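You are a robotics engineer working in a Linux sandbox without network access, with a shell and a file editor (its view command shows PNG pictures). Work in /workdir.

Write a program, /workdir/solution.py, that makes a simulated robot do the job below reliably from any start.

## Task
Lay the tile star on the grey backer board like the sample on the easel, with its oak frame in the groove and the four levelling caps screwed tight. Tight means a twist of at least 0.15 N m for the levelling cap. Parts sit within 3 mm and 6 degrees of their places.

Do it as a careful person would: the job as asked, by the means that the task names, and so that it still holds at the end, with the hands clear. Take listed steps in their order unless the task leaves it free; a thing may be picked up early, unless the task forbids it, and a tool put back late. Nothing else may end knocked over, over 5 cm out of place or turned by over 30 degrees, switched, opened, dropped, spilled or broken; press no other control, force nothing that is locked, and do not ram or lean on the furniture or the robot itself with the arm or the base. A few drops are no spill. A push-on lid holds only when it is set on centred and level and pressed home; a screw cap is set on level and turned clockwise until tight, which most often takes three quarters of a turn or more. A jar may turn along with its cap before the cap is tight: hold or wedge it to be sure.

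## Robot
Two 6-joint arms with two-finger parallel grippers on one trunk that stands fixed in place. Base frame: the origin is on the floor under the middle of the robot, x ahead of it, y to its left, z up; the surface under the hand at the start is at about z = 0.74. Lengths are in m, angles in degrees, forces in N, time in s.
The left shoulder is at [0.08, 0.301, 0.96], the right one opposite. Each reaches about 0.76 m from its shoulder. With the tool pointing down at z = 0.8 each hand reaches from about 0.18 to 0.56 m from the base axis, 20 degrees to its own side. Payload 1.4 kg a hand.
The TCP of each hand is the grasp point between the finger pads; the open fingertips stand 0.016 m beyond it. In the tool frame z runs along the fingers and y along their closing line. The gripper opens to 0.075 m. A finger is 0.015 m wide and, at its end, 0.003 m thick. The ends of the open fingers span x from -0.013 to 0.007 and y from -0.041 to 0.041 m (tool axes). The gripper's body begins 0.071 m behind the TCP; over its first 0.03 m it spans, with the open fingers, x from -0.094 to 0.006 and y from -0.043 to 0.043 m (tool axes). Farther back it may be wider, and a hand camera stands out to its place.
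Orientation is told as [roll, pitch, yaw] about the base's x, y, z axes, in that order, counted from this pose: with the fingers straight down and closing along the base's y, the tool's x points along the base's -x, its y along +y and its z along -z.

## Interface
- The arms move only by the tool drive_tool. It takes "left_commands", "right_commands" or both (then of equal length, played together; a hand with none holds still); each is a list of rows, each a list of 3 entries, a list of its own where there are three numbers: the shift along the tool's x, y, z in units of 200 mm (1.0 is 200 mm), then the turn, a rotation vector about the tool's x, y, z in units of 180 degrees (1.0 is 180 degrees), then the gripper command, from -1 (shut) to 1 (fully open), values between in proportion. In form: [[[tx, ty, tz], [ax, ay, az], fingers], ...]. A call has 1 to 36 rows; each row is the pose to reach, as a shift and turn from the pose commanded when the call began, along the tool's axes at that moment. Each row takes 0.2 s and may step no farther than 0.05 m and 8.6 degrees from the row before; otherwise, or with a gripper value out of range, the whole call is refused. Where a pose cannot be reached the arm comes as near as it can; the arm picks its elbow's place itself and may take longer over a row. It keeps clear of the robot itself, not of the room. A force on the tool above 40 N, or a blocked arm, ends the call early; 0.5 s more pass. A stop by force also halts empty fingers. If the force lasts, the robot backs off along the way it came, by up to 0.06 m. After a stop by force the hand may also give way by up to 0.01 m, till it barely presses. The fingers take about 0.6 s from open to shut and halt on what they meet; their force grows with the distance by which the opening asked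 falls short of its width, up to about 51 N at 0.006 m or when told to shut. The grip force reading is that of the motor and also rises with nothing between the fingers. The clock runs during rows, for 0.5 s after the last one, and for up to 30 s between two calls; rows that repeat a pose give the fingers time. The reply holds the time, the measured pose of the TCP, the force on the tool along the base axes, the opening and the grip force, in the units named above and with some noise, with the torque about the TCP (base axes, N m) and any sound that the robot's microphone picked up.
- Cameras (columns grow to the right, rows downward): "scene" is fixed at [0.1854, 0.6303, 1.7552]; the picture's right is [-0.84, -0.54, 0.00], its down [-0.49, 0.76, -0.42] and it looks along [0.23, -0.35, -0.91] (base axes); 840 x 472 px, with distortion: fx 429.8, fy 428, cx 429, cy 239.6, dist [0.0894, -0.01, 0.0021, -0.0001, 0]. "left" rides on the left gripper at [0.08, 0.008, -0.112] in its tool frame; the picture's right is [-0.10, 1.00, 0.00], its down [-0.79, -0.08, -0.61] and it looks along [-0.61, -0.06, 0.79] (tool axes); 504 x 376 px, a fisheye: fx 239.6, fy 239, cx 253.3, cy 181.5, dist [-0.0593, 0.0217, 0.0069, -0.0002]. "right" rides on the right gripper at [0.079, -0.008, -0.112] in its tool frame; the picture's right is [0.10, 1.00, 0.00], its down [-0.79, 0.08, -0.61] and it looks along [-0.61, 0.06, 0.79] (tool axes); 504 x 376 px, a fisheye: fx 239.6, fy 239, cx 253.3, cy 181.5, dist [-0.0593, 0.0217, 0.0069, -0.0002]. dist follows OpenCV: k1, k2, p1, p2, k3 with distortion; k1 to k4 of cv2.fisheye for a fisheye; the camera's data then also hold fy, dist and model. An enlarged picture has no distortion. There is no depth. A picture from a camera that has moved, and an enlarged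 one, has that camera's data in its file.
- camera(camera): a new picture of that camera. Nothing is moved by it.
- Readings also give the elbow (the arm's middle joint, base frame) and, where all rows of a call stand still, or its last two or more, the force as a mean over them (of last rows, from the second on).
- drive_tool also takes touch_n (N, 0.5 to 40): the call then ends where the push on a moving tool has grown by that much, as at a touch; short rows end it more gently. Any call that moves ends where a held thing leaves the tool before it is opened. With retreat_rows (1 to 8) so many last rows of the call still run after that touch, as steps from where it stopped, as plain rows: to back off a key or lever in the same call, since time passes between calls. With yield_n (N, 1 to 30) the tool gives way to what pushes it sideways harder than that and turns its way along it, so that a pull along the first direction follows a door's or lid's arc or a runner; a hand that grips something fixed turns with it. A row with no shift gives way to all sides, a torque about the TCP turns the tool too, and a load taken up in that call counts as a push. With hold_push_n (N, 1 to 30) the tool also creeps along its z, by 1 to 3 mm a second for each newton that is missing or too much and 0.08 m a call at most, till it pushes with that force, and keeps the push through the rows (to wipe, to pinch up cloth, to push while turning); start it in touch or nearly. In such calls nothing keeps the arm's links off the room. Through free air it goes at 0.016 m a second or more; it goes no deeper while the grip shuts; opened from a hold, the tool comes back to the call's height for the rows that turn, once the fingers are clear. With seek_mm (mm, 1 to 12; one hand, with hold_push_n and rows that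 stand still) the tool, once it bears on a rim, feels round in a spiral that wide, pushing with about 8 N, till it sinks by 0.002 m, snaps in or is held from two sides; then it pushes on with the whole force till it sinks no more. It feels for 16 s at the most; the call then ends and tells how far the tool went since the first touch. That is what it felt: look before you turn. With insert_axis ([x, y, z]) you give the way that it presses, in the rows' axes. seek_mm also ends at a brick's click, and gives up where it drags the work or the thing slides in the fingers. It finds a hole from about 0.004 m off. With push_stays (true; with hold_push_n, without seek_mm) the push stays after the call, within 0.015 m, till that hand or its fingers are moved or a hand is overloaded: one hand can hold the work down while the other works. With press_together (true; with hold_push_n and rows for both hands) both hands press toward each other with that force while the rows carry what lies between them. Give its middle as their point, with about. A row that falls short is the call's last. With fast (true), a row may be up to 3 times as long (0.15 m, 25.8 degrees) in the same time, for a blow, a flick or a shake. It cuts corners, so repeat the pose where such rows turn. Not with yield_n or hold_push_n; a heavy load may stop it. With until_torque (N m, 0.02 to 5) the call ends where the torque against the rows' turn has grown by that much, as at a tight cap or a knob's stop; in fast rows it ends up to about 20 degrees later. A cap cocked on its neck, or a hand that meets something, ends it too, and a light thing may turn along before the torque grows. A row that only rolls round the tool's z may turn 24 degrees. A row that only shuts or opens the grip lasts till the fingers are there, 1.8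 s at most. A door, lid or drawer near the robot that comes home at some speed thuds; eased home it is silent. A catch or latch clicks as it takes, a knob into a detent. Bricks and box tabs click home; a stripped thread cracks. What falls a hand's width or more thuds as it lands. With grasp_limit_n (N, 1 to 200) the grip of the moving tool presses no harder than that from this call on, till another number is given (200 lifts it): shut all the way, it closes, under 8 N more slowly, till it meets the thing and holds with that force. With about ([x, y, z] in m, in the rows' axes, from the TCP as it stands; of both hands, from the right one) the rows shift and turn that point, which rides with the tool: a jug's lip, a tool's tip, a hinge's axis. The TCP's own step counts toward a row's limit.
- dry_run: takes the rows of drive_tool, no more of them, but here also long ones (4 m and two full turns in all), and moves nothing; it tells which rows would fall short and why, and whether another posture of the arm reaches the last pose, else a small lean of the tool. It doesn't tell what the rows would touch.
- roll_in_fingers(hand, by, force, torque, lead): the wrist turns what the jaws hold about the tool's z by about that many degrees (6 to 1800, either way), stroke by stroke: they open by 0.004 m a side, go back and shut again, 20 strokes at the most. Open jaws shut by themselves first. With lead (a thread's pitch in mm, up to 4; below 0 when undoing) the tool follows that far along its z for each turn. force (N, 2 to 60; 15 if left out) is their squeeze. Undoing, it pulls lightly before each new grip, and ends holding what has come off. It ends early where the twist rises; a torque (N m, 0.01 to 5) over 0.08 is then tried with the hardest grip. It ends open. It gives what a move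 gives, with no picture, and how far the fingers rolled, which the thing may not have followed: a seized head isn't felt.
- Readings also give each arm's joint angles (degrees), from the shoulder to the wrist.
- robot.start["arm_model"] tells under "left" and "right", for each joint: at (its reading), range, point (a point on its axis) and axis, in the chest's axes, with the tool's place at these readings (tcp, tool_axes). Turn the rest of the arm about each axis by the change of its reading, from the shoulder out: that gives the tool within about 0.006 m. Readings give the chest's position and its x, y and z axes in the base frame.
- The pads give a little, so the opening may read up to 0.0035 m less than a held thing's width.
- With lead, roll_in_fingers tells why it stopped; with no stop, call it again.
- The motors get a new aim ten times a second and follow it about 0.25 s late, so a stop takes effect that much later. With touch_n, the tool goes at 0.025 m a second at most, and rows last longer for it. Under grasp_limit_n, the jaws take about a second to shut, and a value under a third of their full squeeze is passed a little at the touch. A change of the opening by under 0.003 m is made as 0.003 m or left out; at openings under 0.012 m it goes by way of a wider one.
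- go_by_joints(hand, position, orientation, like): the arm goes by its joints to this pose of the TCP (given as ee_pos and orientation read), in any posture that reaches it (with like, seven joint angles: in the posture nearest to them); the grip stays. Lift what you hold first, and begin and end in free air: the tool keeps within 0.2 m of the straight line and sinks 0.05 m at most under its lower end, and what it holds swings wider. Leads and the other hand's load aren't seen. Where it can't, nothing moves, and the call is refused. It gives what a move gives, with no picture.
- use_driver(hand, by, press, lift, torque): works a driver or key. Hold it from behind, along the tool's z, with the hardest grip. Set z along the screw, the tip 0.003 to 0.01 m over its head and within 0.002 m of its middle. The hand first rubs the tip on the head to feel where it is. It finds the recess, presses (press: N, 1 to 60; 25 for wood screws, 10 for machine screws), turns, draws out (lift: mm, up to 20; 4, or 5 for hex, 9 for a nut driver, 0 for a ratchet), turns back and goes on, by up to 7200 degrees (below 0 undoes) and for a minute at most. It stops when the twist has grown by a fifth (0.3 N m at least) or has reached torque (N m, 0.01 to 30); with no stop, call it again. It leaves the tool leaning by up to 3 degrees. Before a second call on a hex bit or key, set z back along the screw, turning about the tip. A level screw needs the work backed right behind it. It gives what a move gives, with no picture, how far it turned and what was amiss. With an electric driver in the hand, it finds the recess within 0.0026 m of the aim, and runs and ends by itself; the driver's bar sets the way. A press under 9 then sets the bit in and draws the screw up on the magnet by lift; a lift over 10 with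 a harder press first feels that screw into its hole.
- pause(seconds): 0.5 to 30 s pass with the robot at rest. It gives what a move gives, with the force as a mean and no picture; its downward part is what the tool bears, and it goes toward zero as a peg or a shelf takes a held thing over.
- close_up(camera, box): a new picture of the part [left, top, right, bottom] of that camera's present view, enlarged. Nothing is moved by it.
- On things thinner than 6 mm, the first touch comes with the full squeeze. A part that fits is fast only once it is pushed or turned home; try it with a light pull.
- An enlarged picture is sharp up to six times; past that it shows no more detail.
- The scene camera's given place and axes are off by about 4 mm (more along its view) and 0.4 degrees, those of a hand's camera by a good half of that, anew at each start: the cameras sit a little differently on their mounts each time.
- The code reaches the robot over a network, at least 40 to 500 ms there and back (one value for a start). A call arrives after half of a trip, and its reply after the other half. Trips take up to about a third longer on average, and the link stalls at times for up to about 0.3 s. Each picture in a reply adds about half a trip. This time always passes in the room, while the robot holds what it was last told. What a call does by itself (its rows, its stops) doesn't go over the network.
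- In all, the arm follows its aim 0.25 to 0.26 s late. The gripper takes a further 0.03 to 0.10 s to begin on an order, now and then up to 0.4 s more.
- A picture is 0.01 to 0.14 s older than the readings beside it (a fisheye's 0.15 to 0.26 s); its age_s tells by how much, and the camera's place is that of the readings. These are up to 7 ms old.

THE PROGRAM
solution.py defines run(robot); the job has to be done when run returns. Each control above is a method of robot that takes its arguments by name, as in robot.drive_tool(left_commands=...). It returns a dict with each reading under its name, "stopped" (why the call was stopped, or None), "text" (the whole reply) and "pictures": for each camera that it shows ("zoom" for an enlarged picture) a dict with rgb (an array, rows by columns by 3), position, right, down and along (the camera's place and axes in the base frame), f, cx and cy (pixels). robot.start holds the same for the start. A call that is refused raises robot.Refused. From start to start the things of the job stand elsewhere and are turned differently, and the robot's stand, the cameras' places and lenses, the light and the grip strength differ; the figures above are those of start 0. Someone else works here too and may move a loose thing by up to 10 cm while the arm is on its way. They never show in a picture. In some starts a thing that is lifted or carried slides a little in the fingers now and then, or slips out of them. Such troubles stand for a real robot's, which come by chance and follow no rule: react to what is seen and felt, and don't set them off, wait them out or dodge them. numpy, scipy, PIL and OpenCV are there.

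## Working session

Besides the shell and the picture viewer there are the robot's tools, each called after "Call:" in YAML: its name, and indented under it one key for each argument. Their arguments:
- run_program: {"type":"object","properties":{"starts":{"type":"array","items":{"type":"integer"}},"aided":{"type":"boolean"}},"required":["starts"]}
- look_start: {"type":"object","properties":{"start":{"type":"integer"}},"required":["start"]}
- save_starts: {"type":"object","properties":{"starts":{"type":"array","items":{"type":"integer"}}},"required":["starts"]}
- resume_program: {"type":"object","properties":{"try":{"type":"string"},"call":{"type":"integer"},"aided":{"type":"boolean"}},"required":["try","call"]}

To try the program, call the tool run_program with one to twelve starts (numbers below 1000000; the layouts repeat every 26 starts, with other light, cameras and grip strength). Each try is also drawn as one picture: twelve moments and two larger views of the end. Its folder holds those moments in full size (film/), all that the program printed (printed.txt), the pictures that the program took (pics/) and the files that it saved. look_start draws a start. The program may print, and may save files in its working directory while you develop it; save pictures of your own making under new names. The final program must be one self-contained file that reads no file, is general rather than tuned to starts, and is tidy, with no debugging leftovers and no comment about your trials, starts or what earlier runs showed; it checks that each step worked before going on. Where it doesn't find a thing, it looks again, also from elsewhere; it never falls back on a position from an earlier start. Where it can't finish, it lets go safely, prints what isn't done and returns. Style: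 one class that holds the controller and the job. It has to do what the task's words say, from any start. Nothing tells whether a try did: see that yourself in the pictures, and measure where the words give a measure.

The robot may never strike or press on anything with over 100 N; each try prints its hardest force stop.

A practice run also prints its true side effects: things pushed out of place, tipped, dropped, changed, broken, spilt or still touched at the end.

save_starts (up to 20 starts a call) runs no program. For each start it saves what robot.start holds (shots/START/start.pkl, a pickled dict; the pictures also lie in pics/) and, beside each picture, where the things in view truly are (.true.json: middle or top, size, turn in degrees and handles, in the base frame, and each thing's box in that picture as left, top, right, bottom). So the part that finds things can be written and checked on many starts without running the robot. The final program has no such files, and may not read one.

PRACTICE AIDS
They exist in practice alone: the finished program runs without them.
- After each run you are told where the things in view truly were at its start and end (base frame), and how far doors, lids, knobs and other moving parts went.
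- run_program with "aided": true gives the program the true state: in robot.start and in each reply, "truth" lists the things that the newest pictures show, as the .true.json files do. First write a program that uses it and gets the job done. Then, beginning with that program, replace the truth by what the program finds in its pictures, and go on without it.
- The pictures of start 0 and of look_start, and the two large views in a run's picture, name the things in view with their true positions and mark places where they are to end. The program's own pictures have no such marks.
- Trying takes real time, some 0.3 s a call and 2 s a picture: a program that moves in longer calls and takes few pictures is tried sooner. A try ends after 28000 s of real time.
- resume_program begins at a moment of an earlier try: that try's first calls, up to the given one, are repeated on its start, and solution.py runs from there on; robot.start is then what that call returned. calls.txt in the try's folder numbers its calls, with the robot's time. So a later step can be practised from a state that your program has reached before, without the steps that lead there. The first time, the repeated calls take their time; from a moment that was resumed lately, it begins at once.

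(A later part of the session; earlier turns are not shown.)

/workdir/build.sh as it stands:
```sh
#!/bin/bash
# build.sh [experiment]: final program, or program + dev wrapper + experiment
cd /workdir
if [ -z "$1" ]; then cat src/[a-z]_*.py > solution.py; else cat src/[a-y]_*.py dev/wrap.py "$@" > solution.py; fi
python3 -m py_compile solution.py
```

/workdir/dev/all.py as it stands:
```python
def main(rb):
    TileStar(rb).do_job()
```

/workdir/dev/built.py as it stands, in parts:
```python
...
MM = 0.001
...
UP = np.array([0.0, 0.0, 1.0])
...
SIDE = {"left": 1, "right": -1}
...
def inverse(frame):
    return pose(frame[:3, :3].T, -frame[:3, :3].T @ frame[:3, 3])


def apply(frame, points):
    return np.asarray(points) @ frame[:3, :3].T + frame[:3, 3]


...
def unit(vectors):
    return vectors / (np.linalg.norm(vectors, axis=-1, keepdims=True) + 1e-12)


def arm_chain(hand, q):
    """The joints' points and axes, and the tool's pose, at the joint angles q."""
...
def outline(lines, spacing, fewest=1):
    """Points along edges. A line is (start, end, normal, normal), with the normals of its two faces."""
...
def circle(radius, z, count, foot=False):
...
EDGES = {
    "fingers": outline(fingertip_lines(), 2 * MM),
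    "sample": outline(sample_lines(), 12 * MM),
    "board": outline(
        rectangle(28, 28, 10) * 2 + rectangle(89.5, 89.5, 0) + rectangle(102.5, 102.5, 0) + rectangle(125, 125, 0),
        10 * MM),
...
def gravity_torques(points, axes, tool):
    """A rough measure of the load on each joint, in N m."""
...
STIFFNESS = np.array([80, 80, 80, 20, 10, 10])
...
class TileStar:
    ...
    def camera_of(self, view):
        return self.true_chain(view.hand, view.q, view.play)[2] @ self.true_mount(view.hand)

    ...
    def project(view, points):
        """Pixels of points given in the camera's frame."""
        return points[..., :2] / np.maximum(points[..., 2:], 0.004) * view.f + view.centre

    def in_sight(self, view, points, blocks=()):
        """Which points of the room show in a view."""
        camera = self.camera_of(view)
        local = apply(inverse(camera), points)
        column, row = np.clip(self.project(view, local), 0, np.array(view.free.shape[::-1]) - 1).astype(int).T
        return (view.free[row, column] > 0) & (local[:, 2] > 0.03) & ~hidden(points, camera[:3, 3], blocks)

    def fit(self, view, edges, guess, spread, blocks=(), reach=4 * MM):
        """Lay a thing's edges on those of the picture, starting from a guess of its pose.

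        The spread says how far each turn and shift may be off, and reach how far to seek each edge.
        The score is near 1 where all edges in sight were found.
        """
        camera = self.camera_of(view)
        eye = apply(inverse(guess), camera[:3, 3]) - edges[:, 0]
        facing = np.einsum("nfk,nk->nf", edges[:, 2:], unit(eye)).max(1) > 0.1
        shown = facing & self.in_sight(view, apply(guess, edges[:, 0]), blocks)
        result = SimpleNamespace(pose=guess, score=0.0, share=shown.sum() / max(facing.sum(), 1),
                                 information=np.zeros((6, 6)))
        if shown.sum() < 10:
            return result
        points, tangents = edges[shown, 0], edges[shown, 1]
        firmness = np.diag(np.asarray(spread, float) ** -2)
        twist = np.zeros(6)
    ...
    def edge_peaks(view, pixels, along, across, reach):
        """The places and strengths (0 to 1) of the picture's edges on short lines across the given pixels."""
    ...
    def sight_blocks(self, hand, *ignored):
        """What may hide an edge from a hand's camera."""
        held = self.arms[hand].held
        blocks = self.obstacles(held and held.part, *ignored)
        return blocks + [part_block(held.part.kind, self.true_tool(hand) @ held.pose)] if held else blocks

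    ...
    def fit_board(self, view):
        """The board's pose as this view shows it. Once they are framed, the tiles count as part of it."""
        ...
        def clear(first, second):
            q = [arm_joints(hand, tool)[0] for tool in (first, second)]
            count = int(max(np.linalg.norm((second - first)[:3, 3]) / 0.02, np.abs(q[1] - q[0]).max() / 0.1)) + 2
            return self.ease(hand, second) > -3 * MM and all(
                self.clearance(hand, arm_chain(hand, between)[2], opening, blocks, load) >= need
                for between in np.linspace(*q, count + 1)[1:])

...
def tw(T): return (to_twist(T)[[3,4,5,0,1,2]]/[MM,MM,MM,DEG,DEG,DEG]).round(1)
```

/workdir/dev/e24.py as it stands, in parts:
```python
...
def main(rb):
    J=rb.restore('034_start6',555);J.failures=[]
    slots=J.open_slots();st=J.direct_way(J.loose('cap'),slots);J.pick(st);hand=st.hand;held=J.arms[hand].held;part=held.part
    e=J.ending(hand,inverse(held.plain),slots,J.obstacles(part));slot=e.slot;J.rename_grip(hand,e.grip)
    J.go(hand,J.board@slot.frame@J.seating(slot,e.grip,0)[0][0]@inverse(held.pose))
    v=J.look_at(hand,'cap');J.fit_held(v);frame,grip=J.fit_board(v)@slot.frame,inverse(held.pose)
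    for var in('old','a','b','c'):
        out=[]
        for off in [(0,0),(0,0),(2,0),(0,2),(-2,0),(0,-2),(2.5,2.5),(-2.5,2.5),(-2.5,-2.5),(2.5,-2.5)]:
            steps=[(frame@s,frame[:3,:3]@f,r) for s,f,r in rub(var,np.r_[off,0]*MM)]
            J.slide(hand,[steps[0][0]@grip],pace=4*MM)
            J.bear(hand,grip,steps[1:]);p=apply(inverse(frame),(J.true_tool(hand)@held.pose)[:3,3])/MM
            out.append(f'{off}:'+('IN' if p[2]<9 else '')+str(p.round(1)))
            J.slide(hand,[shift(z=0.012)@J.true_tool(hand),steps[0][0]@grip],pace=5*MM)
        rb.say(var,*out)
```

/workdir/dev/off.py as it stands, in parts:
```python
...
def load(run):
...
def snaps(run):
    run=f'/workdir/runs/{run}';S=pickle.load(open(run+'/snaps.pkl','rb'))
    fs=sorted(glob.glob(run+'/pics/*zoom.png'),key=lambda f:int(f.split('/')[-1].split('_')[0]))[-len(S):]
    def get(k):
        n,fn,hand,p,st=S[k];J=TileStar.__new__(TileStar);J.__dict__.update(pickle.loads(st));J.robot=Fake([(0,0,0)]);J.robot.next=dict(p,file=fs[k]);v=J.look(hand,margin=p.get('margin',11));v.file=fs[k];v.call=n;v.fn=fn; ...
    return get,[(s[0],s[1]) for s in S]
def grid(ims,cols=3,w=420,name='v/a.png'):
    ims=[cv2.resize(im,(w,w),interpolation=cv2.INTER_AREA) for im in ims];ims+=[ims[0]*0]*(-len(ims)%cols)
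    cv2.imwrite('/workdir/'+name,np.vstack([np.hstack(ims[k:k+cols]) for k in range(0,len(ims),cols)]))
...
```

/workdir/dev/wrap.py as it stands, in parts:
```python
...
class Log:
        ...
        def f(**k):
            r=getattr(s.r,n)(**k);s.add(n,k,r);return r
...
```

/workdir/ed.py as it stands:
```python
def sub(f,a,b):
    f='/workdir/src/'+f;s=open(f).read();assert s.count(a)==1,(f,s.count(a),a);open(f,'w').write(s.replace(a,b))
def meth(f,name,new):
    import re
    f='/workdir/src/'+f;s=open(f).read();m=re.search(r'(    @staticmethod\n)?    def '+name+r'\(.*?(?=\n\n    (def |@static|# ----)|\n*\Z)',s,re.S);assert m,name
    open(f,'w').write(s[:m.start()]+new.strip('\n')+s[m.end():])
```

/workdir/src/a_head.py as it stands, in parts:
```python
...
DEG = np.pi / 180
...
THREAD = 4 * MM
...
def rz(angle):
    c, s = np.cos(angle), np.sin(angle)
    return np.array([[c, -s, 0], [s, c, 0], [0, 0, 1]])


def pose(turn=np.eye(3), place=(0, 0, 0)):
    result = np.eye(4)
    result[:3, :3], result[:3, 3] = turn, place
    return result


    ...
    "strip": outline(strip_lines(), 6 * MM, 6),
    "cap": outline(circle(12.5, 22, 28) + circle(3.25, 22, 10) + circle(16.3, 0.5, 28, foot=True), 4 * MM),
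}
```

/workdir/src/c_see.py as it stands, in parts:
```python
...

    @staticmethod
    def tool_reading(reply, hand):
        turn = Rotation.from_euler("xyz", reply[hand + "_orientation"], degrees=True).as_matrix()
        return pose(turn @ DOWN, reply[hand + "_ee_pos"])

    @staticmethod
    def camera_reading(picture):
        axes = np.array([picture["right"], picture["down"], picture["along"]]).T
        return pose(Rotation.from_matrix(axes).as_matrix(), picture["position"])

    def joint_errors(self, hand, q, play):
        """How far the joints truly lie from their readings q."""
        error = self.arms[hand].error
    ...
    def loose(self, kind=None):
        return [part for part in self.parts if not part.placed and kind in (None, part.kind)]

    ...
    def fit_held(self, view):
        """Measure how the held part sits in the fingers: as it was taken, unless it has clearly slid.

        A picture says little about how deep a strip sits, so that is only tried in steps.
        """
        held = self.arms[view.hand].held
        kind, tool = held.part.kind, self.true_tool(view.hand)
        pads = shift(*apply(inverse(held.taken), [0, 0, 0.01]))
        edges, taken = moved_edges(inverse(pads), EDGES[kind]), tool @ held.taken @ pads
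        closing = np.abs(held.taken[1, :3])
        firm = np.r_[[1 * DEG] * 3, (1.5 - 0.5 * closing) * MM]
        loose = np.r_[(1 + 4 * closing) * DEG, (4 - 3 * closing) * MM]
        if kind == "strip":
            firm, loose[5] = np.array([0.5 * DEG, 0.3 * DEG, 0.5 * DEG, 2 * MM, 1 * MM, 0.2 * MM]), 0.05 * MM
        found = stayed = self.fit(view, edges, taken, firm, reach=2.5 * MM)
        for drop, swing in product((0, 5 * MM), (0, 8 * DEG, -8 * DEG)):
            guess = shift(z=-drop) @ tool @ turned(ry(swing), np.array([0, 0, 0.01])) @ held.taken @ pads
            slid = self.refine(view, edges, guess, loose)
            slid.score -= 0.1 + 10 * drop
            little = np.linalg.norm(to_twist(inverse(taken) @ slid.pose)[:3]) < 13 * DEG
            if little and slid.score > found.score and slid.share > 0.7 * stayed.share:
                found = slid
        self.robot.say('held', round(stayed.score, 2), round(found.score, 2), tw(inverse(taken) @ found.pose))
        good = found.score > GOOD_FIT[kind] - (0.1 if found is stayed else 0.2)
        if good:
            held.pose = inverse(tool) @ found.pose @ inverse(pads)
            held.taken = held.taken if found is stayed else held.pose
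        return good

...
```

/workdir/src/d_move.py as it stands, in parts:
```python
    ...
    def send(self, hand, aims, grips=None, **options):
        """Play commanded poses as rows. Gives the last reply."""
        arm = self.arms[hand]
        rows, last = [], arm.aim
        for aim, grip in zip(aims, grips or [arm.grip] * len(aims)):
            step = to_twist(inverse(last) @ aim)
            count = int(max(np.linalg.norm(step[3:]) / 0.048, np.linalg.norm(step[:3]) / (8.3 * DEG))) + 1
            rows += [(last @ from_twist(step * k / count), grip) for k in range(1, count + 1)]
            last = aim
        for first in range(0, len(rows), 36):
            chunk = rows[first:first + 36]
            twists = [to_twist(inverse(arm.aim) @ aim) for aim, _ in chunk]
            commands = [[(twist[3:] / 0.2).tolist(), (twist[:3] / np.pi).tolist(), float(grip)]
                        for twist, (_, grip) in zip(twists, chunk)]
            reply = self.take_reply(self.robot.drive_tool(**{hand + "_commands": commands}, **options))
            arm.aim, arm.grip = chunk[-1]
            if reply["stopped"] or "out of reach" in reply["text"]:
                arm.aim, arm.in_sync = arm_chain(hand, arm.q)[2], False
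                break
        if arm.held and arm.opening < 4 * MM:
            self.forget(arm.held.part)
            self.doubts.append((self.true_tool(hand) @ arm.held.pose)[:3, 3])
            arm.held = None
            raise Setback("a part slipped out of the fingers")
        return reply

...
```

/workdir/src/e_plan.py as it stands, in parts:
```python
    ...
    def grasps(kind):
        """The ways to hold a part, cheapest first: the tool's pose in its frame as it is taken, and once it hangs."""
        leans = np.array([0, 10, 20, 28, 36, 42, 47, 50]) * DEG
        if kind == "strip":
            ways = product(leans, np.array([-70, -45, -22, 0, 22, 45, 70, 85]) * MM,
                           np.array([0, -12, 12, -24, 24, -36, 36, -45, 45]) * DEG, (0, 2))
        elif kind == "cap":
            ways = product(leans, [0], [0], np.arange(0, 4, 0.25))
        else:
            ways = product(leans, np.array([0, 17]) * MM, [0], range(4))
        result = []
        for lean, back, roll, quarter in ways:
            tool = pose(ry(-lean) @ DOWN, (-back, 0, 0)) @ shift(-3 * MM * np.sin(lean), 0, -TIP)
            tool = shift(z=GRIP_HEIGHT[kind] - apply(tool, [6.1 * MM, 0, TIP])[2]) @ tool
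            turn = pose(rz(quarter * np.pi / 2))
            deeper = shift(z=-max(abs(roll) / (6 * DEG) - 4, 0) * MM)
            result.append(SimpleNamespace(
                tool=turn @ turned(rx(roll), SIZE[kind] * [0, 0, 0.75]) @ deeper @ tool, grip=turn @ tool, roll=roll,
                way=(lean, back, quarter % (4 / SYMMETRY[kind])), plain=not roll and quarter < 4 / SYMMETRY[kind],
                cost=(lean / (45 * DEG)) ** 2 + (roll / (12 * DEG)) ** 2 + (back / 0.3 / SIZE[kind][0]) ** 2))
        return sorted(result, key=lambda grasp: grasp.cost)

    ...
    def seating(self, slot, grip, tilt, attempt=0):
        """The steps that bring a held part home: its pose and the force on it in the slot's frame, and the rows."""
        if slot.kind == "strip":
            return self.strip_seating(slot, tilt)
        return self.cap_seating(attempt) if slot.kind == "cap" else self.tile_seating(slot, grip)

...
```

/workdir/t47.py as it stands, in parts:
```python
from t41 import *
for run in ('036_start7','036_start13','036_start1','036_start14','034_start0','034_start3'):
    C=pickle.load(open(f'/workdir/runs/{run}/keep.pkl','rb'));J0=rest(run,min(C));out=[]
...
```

```bash
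cd /workdir && cat > t51.py <<'EOF'
from dev.off import *
D=[]
for run in ['036_start1','036_start14','036_start19','037_start9','037_start10','037_start13','034_start0']:
    get,idx=snaps(run)
    for k,(c,fn) in enumerate(idx):
        if c<330 or fn not in('view_of','seat','tighten'): continue
        J,v=get(k);J.robot.say=lambda *a:None
        T=[s for s in J.slots if s.tight]
        if not T: continue
        B=J.fit_board(v)
        if B is J.board: continue
        for s in T: D.append((J,v,B@s.frame,J.sight_blocks(v.hand,s.part)))
print(len(D))
def resid(r,z,foot):
    # linearised: offsets = a*dr + b*dz + c*(shift toward camera)
    A=[];y=[];W=[]
    for J,v,F,bl in D:
        E=outline(circle(r,z,28,foot),4*MM);cam=J.camera_of(v)
        eye=apply(inverse(F),cam[:3,3])-E[:,0];fac=np.einsum('nfk,nk->nf',E[:,2:],unit(eye)).max(1)>0.1
        sh=fac&J.in_sight(v,apply(F,E[:,0]),bl)
        if sh.sum()<6: continue
        E=E[sh];fr=inverse(cam)@F;P=lambda X:J.project(v,apply(fr,X));px=P(E[:,0]);al=unit(P(E[:,0]+E[:,1]*MM)-px);ac=al[:,::-1]*[1,-1]
        o,st=J.edge_peaks(v,px,al,ac,5);st=st*np.exp(-.5*(o/4)**2);b=st.argmax(1);o=o[np.arange(len(b)),b];w=st.max(1)
        h=unit(eye.mean(0)*[1,1,0])
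        A.append(np.c_[[((P(E[:,0]+d*MM)-px)*ac).sum(1) for d in (E[:,2],UP,h)]].T);y.append(o);W.append(w)
    A,y,W=map(np.concatenate,(A,y,W));res=[]
    for cols in([0,1],[0,1,2]):
        w=W.copy()
        for _ in range(8):
            x=np.linalg.solve(A[:,cols].T*w@A[:,cols],A[:,cols].T@(w*y));e=y-A[:,cols]@x;w=W/(1+e**2)
        res.append((x.round(2),np.median(abs(e)).round(2)))
    return res
for a in [(12.5,22,False),(3.25,22,False),(16.3,.5,True),(16.3,5,False)]: print(a,resid(*a))
pickle.dump(0,open('/tmp/x','wb'))
ims=[]
for J,v,F,bl in D[::max(1,len(D)//9)][:9]:
    c=J.project(v,apply(inverse(J.camera_of(v))@F,[0,0,.011]));im=np.clip(v.rgb*1.15,0,255).astype(np.uint8)[:,:,::-1]
    M=np.array([[4,0,200-4*c[0]],[0,4,200-4*c[1]]]);im=cv2.warpAffine(im,M,(400,400),flags=cv2.INTER_CUBIC)
    for p in J.project(v,apply(inverse(J.camera_of(v))@F,EDGES['cap'][:,0])): cv2.circle(im,tuple((p*4+M[:,2]).round().astype(int).tolist()),1,(0,255,255),-1)
    ims.append(im)
grid(ims,3,400)
EOF
OMP_NUM_THREADS=1 python3 t51.py
```

```text
228
(12.5, 22, False) [(array([-0.  ,  0.14]), np.float64(0.29)), (array([ 0.01,  0.06, -0.11]), np.float64(0.28))]
(3.25, 22, False) [(array([-0.42,  0.19]), np.float64(0.26)), (array([-0.42,  0.1 , -0.13]), np.float64(0.26))]
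(16.3, 0.5, True) [(array([-0.02, -0.46]), np.float64(0.35)), (array([ 0.05, -0.49, -0.12]), np.float64(0.36))]
(16.3, 5, False) [(array([0.28, 0.06]), np.float64(0.74)), (array([0.23, 0.37, 0.42]), np.float64(0.73))]
```

View /workdir/v/a.png

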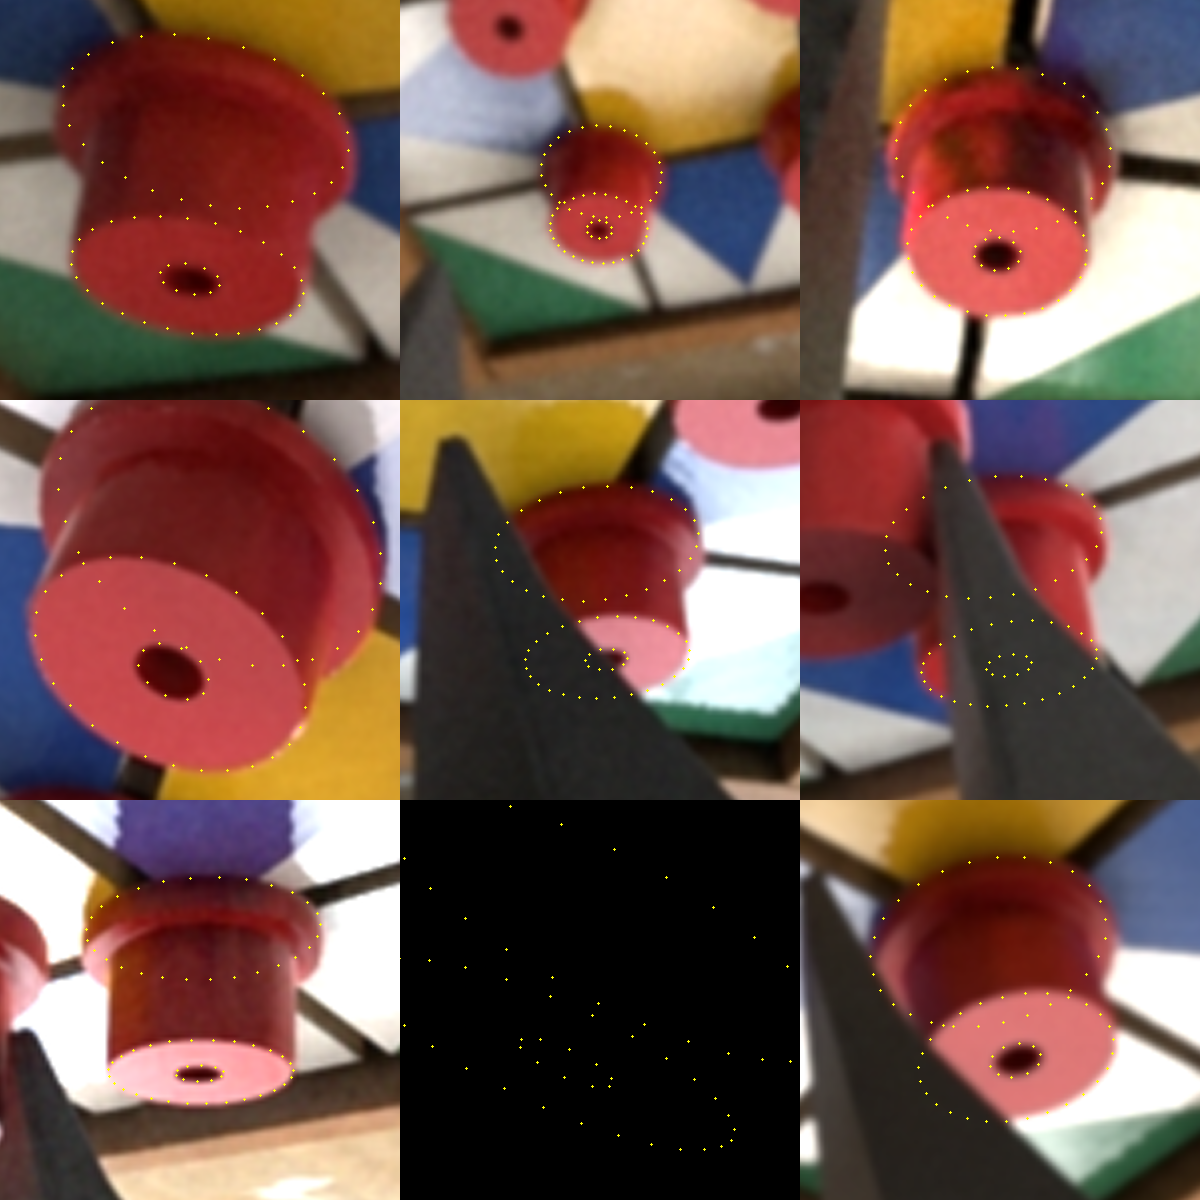

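```bash
cd /workdir && cat > /tmp/p1.py <<'EOF'
from ed import *
sub('a_head.py','outline(circle(12.5, 22, 28) + circle(3.25, 22, 10) + circle(16.3, 0.5, 28, foot=True), 4 * MM)','outline(circle(12.5, 22.1, 28) + circle(2.85, 22.1, 10) + circle(16.3, 0, 28, foot=True), 4 * MM)')
meth('e_plan.py','cap_seating','''
    @staticmethod
    def cap_seating(attempt):
        """Rub a cap over its stem till it drops on, and start its thread. Each attempt aims a little elsewhere."""
        aside = rz(2.4 * attempt)[:, 0] * np.sqrt(attempt) * MM
        steps = [(pose(rz(20 * DEG), aside + rise * UP), 0 * UP, rows) for rise, rows in ((0.024, 0), (0.012, 4))]
        for k in range(9):
            way = rz(k * np.pi / 4)[:, 0]
            place = aside + 1.2 * MM * way + 0.012 * UP
            steps.append((pose(rz((20 - 3 * k) * DEG), place), 0.45 * way - 1.7 * UP, 1 + (k == 0)))
        return steps + [(pose(rz(-turn * DEG), THREAD * UP), -3 * UP, 3) for turn in (10, 20)]
''')
sub('c_see.py','''        if kind == "strip":
            firm, loose[5]''','''        if kind == "cap":
            firm[5] = 0.6 * MM
        if kind == "strip":
            firm, loose[5]''')
EOF
PYTHONPATH=. python3 /tmp/p1.py; sed -i "s/for var in('old','a','b','c')/for var in('a','c')/" dev/e24.py; ./build.sh dev/e24.py
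```

```text
(no output)
```

Call:
resume_program:
  try: "034_start6"
  call: 555

```text
start 6: the program ran to its end; ended at 1435 s after 68 calls; force stops 0; side effects: star cap3 is still touched; picture: runs/040_start6/film.png
truly, at the start (base frame, m): blue and white tile middle [0.399, 0.101, 0.745], turned -67.0 degrees; green and white tile middle [0.677, -0.318, 0.745], turned 90.0 degrees; oak frame strip middle [0.589, 0.252, 0.752], turned -96.0 degrees; blue and white tile middle [0.48, 0.445, 0.745], turned -53.0 degrees; green and white tile middle [0.43, -0.2, 0.745], turned -173.0 degrees; oak frame strip middle [0.589, -0.23, 0.752], turned -85.0 degrees; blue and white tile middle [0.598, 0.464, 0.745], turned 175.0 degrees; green and white tile middle [0.565, -0.489, 0.745], turned 55.0 degrees; oak frame strip middle [0.753, 0.26, 0.752], turned 105.0 degrees; blue and white tile middle [0.393, 0.234, 0.745], turned -133.0 degrees; green and white tile middle [0.51, -0.315, 0.745], turned 13.0 degrees; oak frame strip middle [0.712, -0.116, 0.752], turned -95.0 degrees; levelling cap middle [0.515, 0.268, 0.751], turned -56.0 degrees; levelling cap middle [0.557, -0.404, 0.751], turned 49.0 degrees; levelling cap middle [0.393, 0.356, 0.751], turned 122.0 degrees; levelling cap middle [0.404, -0.299, 0.751], turned 148.0 degrees
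truly, at the end (base frame, m): blue and white tile middle [0.627, 0.01, 0.761], turned -90.0 degrees; green and white tile middle [0.626, 0.07, 0.761], turned -1.0 degrees; oak frame strip middle [0.661, 0.017, 0.763], turned -90.0 degrees; blue and white tile middle [0.565, 0.071, 0.761], turned 0.0 degrees; green and white tile middle [0.504, -0.051, 0.761], turned 180.0 degrees; oak frame strip middle [0.572, -0.086, 0.763], turned -180.0 degrees; blue and white tile middle [0.566, -0.051, 0.761], turned -180.0 degrees; green and white tile middle [0.505, 0.071, 0.761], turned 90.0 degrees; oak frame strip middle [0.559, 0.106, 0.763], turned 180.0 degrees; blue and white tile middle [0.504, 0.01, 0.761], turned 90.0 degrees; green and white tile middle [0.627, -0.051, 0.761], turned -90.0 degrees; oak frame strip middle [0.469, 0.003, 0.763], turned -90.0 degrees; levelling cap middle [0.596, 0.04, 0.777], turned -84.0 degrees; levelling cap middle [0.557, -0.404, 0.751], turned 49.0 degrees; levelling cap middle [0.539, 0.044, 0.798], turned 82.0 degrees; levelling cap middle [0.595, -0.021, 0.777], turned 94.0 degrees
```

```bash
cd /workdir && cat runs/040_start6/say.txt; awk '$1>=120 && $1<=160' runs/037_start7/say.txt | grep -E "seen|down|held|board|miss" | cut -c1-110; awk '$1>=238 && $1<=346' runs/037_start7/say.txt | grep -E "seen|down|held|board|miss|SEAT|!!" | cut -c1-110
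```

```text
557 seen 0.92 1.0 [-0.5 -0.8 -0.5  0.   0.  -0. ]
559 down [ 1.8  0.5 -0.7]
563 held 0.89 0.89 [-0.5 -0.4  0.3  0.2 -0.3  0. ]
563 board 0.8 0.4 [-0.8 -0.9  0.3 -0.1  0.2  0.1]
593 a (0, 0):IN[-1.2  1.7  4. ] (0, 0):IN[-1.   1.2  3.9] (2, 0):IN[-0.5  1.   3.9] (0, 2):IN[-1.7  1.7  4.1] (-2, 0):[-4.2 -0.5 11.7] (0, -2):[-2.8 -2.7 11.6] (2.5, 2.5):IN[-0.3  1.6  5.9] (-2.5, 2.5):[-4.   1.9 11.6] (-2.5, -2.5):[-6.  -2.3 11.3] (2.5, -2.5):[ 0.8 -4.4 11.6]
623 c (0, 0):IN[-1.1  1.4  3.7] (0, 0):IN[-1.3  1.6  3.9] (2, 0):IN[-0.3  0.8  3.7] (0, 2):IN[-1.5  1.6  3.8] (-2, 0):[-4.5 -3.  11.8] (0, -2):[-2.3 -4.8 11.5] (2.5, 2.5):IN[-1.4  1.8  3.5] (-2.5, 2.5):IN[-1.9  1.8  3.9] (-2.5, -2.5):[-2.7 -5.8 11.9] (2.5, -2.5):[ 1.4 -5.4 11.3]
120 board 0.88 0.79 [ 0.1 -0.1 -0.1  0.1  0.1 -0. ]
120 board 0.9 0.83 [-0.4  0.2 -0.4  0.1  0.1  0. ]
122 seen 0.94 1.0 [-1.3 -1.   0.3  0.   0.   0.1]
124 down [ 1.1  0.  -1.9]
128 held 0.91 0.91 [-0.5 -0.7 -0.4 -0.4  0.1  0.2]
128 board 0.87 0.27 [-0.9 -0.4 -0.7  0.   0.3 -0.1]
130 miss [-2.5  2.4  4.5  0.2  0.4 -0.1]
132 held 0.91 0.91 [-0.6 -0.7 -0.4 -0.4  0.1  0.3]
132 board 0.86 0.27 [-0.7 -0.5 -0.4 -0.   0.3 -0.1]
134 miss [-2.9  1.2  4.3 -0.   0.2  0.2]
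136 held 0.92 0.92 [-0.5 -0.7 -0.4 -0.5  0.1  0.3]
136 board 0.87 0.25 [-1.  -0.  -0.3  0.   0.3 -0.1]
138 miss [-2.6  0.7  4.7  0.2 -0.1  0.2]
144 seen 0.95 1.0 [ 1.8  0.2  0.4  0.   0.  -0.1]
148 board 0.89 0.78 [ 0.1 -0.2 -0.2  0.1  0.1 -0. ]
148 board 0.9 0.83 [ 0.5  0.3 -0.6  0.1  0.1  0. ]
150 seen 0.93 1.0 [ 0.5  0.2  0.8  0.   0.  -0.1]
152 down [ 1.4  0.1 -1.6]
156 held 0.88 0.88 [-0.6 -0.6 -0.2  0.3 -0.3  0.1]
156 board 0.87 0.27 [-0.   0.2 -0.3  0.   0.1 -0. ]
158 miss [-3.1 -1.1  0.1 -0.4  0.1  0.4]
240 seen 0.75 1.0 [-2.4 -3.  -2.9  0.   0.   0.4]
242 down [0.9 0.1 0.2]
244 SEAT strip 3 left 47 5 3.0
245 !! Setback: a part slipped out of the fingers
251 seen 0.76 1.0 [-7.8 -4.7 -2.7  0.   0.  -1.2]
253 down [ 1.8 -2.3 -9. ]
255 SEAT strip 3 right 36 5 2.0
257 held 0.84 0.84 [ 4.9  1.   0.2 -0.3  0.   0.5]
257 board 0.85 0.37 [-1.7 -0.6 -0.9 -0.1  0.4 -0. ]
260 miss [ 11.7 -13.6   2.9  -0.9  -1.9  -2.6]
262 held 0.84 0.84 [ 4.9  1.1  0.2 -0.3 -0.   0.6]
262 board 0.83 0.38 [-1.8 -0.5 -1.1 -0.3  0.4 -0.2]
265 miss [ 11.8 -13.6   2.4  -0.9  -1.8  -2.4]
267 held 0.85 0.85 [ 4.8  1.   0.2 -0.2  0.1  0.8]
267 board 0.82 0.39 [-1.1 -1.3 -1.2 -0.2  0.4 -0.2]
270 miss [ 12.3 -10.6   3.6  -0.4  -2.1  -2.2]
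271 !! Setback: the part does not go home
276 seen 0.73 1.0 [-5.4 -0.3 -3.   0.   0.  -0.4]
282 board 0.77 0.75 [-0.1 -0.   0.3  0.3  0.1  0. ]
282 board 0.79 0.77 [-0.   0.2  0.2  0.3  0.   0. ]
285 seen 0.7 1.0 [0.2 0.6 3.7 0.  0.  0.1]
287 down [ 1.1 -1.1 -7.5]
289 SEAT strip 3 right 10 5 2.1
291 held 0.49 0.64 [ 1.  -0.4 -4.8  0.  -8.4 -0.4]
291 board 0.76 0.37 [-0.1  0.2 -0.4 -0.1  0.   0. ]
294 miss [ 3.1 -3.   6.8 -0.2  0.2 -0.5]
296 held 0.71 0.77 [-1.8  0.1 -0.3  0.1 -9.3 -0.4]
296 board 0.75 0.37 [ 0.1  0.6 -0.5 -0.   0.1  0.1]
296 !! Setback: the part has slid too far in the fingers
302 seen 0.83 0.89 [-1.1  0.8  0.8  0.   0.   1.1]
304 seen 0.72 1.0 [-0.5 -0.7  0.5  0.   0.   0. ]
306 down [ 1.5 -1.6 -6.6]
308 SEAT strip 3 right 10 5 2.1
310 held 0.82 0.82 [-0.4  0.3  0.1  0.   0.3  0.3]
310 board 0.79 0.37 [-0.2  0.6 -0.7 -0.1  0.1  0. ]
313 miss [ 1.4 -6.4  5.  -0.7  0.4 -0.8]
315 held 0.82 0.82 [-0.5  0.3  0.  -0.   0.   0.3]
315 board 0.78 0.36 [ 0.2  0.4 -0.1  0.   0.1  0. ]
318 miss [ 0.6 -5.8  4.5 -1.1  0.3  0.2]
320 held 0.82 0.82 [-0.5  0.3  0.1  0.  -0.   0.3]
320 board 0.79 0.36 [ 0.1  0.7 -0.1  0.   0.   0.1]
323 miss [ 0.6 -6.6  4.2 -1.1  0.5  0. ]
324 !! Setback: the part does not go home
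329 seen 0.71 1.0 [-0.   0.1  0.1  0.   0.   0.2]
335 board 0.77 0.75 [-0.1  0.3  0.3  0.3  0.1  0. ]
335 board 0.79 0.76 [-0.2  0.4 -0.1  0.2  0.1  0.1]
337 seen 0.73 1.0 [-1.1 -0.   0.4  0.   0.   0. ]
339 down [ 2.5 -1.  -5.3]
341 SEAT strip 3 right 20 5 2.0
343 held 0.84 0.84 [-0.2  0.2 -0.  -0.   0.3  0.2]
343 board 0.75 0.36 [-0.9  0.2 -0.3 -0.1  0.3 -0. ]
346 miss [ 1.  -4.7  4.5 -1.4  0.3  0.6]
```

```bash
cd /workdir && cat > t52.py <<'EOF'
from dev.off import *
np.set_printoptions(precision=2)
for run in ['037_start7','037_start9','037_start10','037_start13','036_start1','036_start14','036_start19','034_start0','034_start6']:
    L=pickle.load(open(f'runs/{run}/log.pkl','rb'))
    for h in SIDE:
        N=[a for n,a,r in L if n=='note' and a.get('tag')=='follow' and a['hand']==h]
        R=[];Z=[]
        for a in N:
            P=a['path'];d=P[-1]-P[max(0,len(P)-4)] if len(P)>1 else P[-1]-a['q0']
            g=gravity_torques(*arm_chain(h,P[-1]))/STIFFNESS/DEG
            dz=(arm_chain(h,a['q'])[2]-arm_chain(h,P[-1])[2])[:3,3]/MM;mv=(arm_chain(h,P[-1])[2]-arm_chain(h,P[max(0,len(P)-4)])[2])[2,3]
            R.append(((a['q']-a['cmd'])/DEG,np.sign(d)*(abs(d)>.3*DEG),g));Z.append((dz[2],np.sign(mv),bool(a['held'])))
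        R=np.array(R);Z=np.array(Z);o=[]
        for j in range(5):
            m=(R[:,1,j]!=0)&(abs(R[:,0,j])<1.5);A=np.c_[R[m,1,j],R[m,2,j] if j else R[m,1,j]*0+1];x=np.linalg.lstsq(A,R[m,0,j],rcond=None)[0];o.append(f'{x[0]:.2f}/{x[1]:+.3f}/{np.std(R[m,0,j]-A@x):.2f}')
        print(run,h[0],*o,'| dz down %.1f+-%.1f up %.1f+-%.1f'%tuple(f(Z[(Z[:,1]==s)&(abs(Z[:,0])<15),0]) for s in(-1,1) for f in(np.mean,np.std)))
EOF
OMP_NUM_THREADS=1 python3 t52.py
```

```text
037_start7 l -0.17/+0.017/0.11 -0.38/+0.009/0.24 -0.12/+0.020/0.43 -0.10/+0.051/0.32 -0.27/-0.008/0.11 | dz down -0.1+-1.7 up -0.8+-1.4
037_start7 r -0.26/-0.084/0.21 -0.23/+0.102/0.44 -0.11/-0.173/0.43 -0.19/-0.003/0.37 -0.33/-0.147/0.28 | dz down -3.5+-2.7 up -5.7+-2.8
037_start9 l -0.15/-0.023/0.12 -0.42/+0.006/0.30 -0.30/+0.034/0.46 -0.22/-0.037/0.32 -0.18/+0.068/0.17 | dz down -0.7+-1.9 up -1.1+-1.5
037_start9 r -0.15/-0.018/0.13 -0.37/+0.021/0.29 -0.29/+0.022/0.36 -0.32/+0.032/0.27 -0.14/+0.195/0.15 | dz down -0.8+-2.2 up -1.2+-1.5
037_start10 l -0.23/+0.109/0.16 -0.39/+0.044/0.37 -0.17/-0.015/0.41 -0.16/+0.000/0.47 -0.24/+0.045/0.15 | dz down -0.8+-1.7 up -3.1+-2.1
037_start10 r -0.11/+0.012/0.11 -0.41/+0.006/0.26 -0.29/+0.035/0.49 -0.25/-0.007/0.40 -0.18/+0.090/0.14 | dz down -0.5+-1.6 up -1.4+-1.3
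037_start13 l -0.15/-0.037/0.11 -0.46/+0.025/0.27 -0.31/-0.011/0.45 -0.28/+0.046/0.34 -0.16/+0.091/0.18 | dz down -0.3+-1.4 up -1.7+-1.2
037_start13 r -0.18/+0.029/0.08 -0.46/-0.010/0.24 -0.21/+0.066/0.32 -0.28/-0.010/0.33 -0.21/+0.050/0.14 | dz down 0.3+-1.2 up -0.9+-1.3
036_start1 l -0.12/-0.005/0.07 -0.47/+0.008/0.22 -0.24/+0.013/0.37 -0.17/+0.075/0.32 -0.13/+0.185/0.12 | dz down 0.2+-1.0 up -0.6+-1.4
036_start1 r -0.16/-0.002/0.07 -0.44/+0.004/0.23 -0.24/+0.032/0.41 -0.28/+0.032/0.35 -0.18/+0.081/0.13 | dz down -0.2+-1.2 up -0.8+-1.3
036_start14 l -0.19/+0.034/0.13 -0.42/+0.015/0.24 -0.11/-0.010/0.46 -0.20/+0.032/0.40 -0.23/+0.160/0.14 | dz down -0.2+-1.6 up -0.7+-1.6
036_start14 r -0.13/+0.024/0.09 -0.42/+0.010/0.29 -0.22/+0.013/0.49 -0.20/+0.078/0.41 -0.18/+0.087/0.15 | dz down -0.3+-1.5 up -0.9+-1.4
036_start19 l -0.16/-0.016/0.10 -0.36/+0.009/0.19 -0.17/+0.040/0.30 -0.10/+0.003/0.26 -0.27/-0.076/0.12 | dz down -0.4+-0.9 up -1.0+-0.9
036_start19 r -0.13/+0.023/0.11 -0.39/+0.012/0.31 -0.14/+0.052/0.39 -0.23/-0.003/0.34 -0.26/+0.084/0.16 | dz down -0.3+-1.2 up -1.5+-1.8
034_start0 l -0.15/+0.020/0.07 -0.37/+0.016/0.25 -0.21/-0.000/0.35 -0.17/+0.075/0.28 -0.15/+0.151/0.11 | dz down -0.3+-1.0 up -0.8+-1.1
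034_start0 r -0.19/+0.004/0.16 -0.37/+0.008/0.19 -0.24/+0.013/0.29 -0.21/+0.078/0.27 -0.24/+0.111/0.12 | dz down 0.2+-0.9 up -0.6+-1.1
034_start6 l -0.20/+0.031/0.11 -0.40/+0.021/0.33 -0.24/+0.001/0.51 -0.27/+0.026/0.36 -0.22/-0.018/0.19 | dz down -0.3+-1.4 up -1.5+-1.4
034_start6 r -0.16/+0.035/0.08 -0.44/+0.004/0.29 -0.16/+0.025/0.48 -0.22/+0.054/0.40 -0.22/+0.136/0.13 | dz down 0.2+-1.0 up -0.8+-1.2
```

```bash
cd /workdir && cat > t53.py <<'EOF'
from dev.off import *
np.set_printoptions(precision=1)
for run,h in (('037_start7','right'),('037_start10','left')):
    L=pickle.load(open(f'runs/{run}/log.pkl','rb'));c=0;acc=[];print(run)
    def flush():
        if acc: print('   ',c,len(acc),np.median(acc,0));acc.clear()
    for n,a,r in L[1:]:
        if n!='note': c+=1
        if n=='go_by_joints' and a['hand']==h: flush();print(c,'go_by_joints',(np.array(r[h+'_ee_pos'])-a['position'])*1e3,r['text'][:0])
        if n=='drive_tool' and h+'_commands' in a and (r['stopped'] and 'torque' not in r['stopped'] or 'reach' in r['text']): flush();print(c,r['stopped'])
        if n=='note' and a.get('tag')=='follow' and a['hand']==h:
            acc.append(tw(inverse(arm_chain(h,a['path'][-1])[2])@arm_chain(h,a['q'])[2]))
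            if len(acc)==12: flush()
    flush()
EOF
OMP_NUM_THREADS=1 python3 t53.py
```

```text
037_start7
3 go_by_joints [ 0.  0. -0.] 
    54 12 [ 0.7 -0.3  0.3  0.   0.1  0.1]
    119 12 [ 0.5 -0.8  0.4  0.2  0.   0.1]
    140 12 [ 1.9 -0.2  4.2  0.2  0.3 -0.2]
    165 12 [-0.1 -1.8  4.3  0.2  0.2  0.1]
    187 12 [ 1.4 -0.5  3.6  0.2  0.  -0.1]
    209 12 [-0.4 -1.4  3.3  0.2  0.2  0. ]
    231 12 [ 0.3  1.1  3.2  0.2  0.  -0.1]
    266 12 [ 2.5 -0.8  6.7  0.5  0.3 -0.3]
    287 12 [ 0.5 -1.1  7.   0.5  0.4  0.1]
    309 12 [-1.6 -1.2  6.8  0.5  0.4  0.1]
    334 12 [-0.1 -0.9  8.1  0.4  0.5  0.1]
    357 12 [ 0.9 -1.5  7.7  0.4  0.5  0.1]
    376 12 [ 0.6 -1.5  3.8  0.5  0.4  0. ]
    423 11 [ 3.5 -1.5  7.4  0.5  0.5 -0.1]
037_start10
3 go_by_joints [0. 0. 0.] 
    26 12 [ 0.5  1.2  0.1 -0.1  0.1 -0.1]
    96 12 [ 0.  -0.3  0.3  0.1  0.1  0.1]
    112 8 [ 0.5  0.1 -0.1 -0.1  0.1  0.2]
112 stopped in row 8 (left hand): the held thing left the tool; the commanded pose is now the measured one
113 go_by_joints [ 0.2 -0.7  0.3] 
    136 12 [-0.1  0.1  0.2  0.   0.1  0.1]
    250 12 [ 1.1  0.   1.1  0.   0.1 -0.1]
    441 12 [ 1.1  0.8  3.  -0.1  0.1 -0.1]
    463 12 [ 0.5  1.5  3.3 -0.2  0.1  0. ]
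    486 12 [ 0.1  1.6  3.8 -0.2  0.1  0.1]
    514 12 [ 1.2  1.5  3.8 -0.1 -0.1 -0.1]
```

```bash
cd /workdir && cat > /tmp/p1.py <<'EOF'
from ed import *
sub('d_move.py','''                arm.aim, arm.in_sync = arm_chain(hand, arm.q)[2], False
                break''','''                for side, each in self.arms.items():
                    each.aim, each.in_sync = arm_chain(side, each.q)[2], False
                break''')
sub('d_move.py','''"""Play commanded poses as rows. Gives the last reply."""''','''"""Play commanded poses as rows. A stop resets the commanded poses of both arms. Gives the last reply."""''')
EOF
PYTHONPATH=. python3 /tmp/p1.py; ./build.sh dev/all.py
```

```text
(no output)
```

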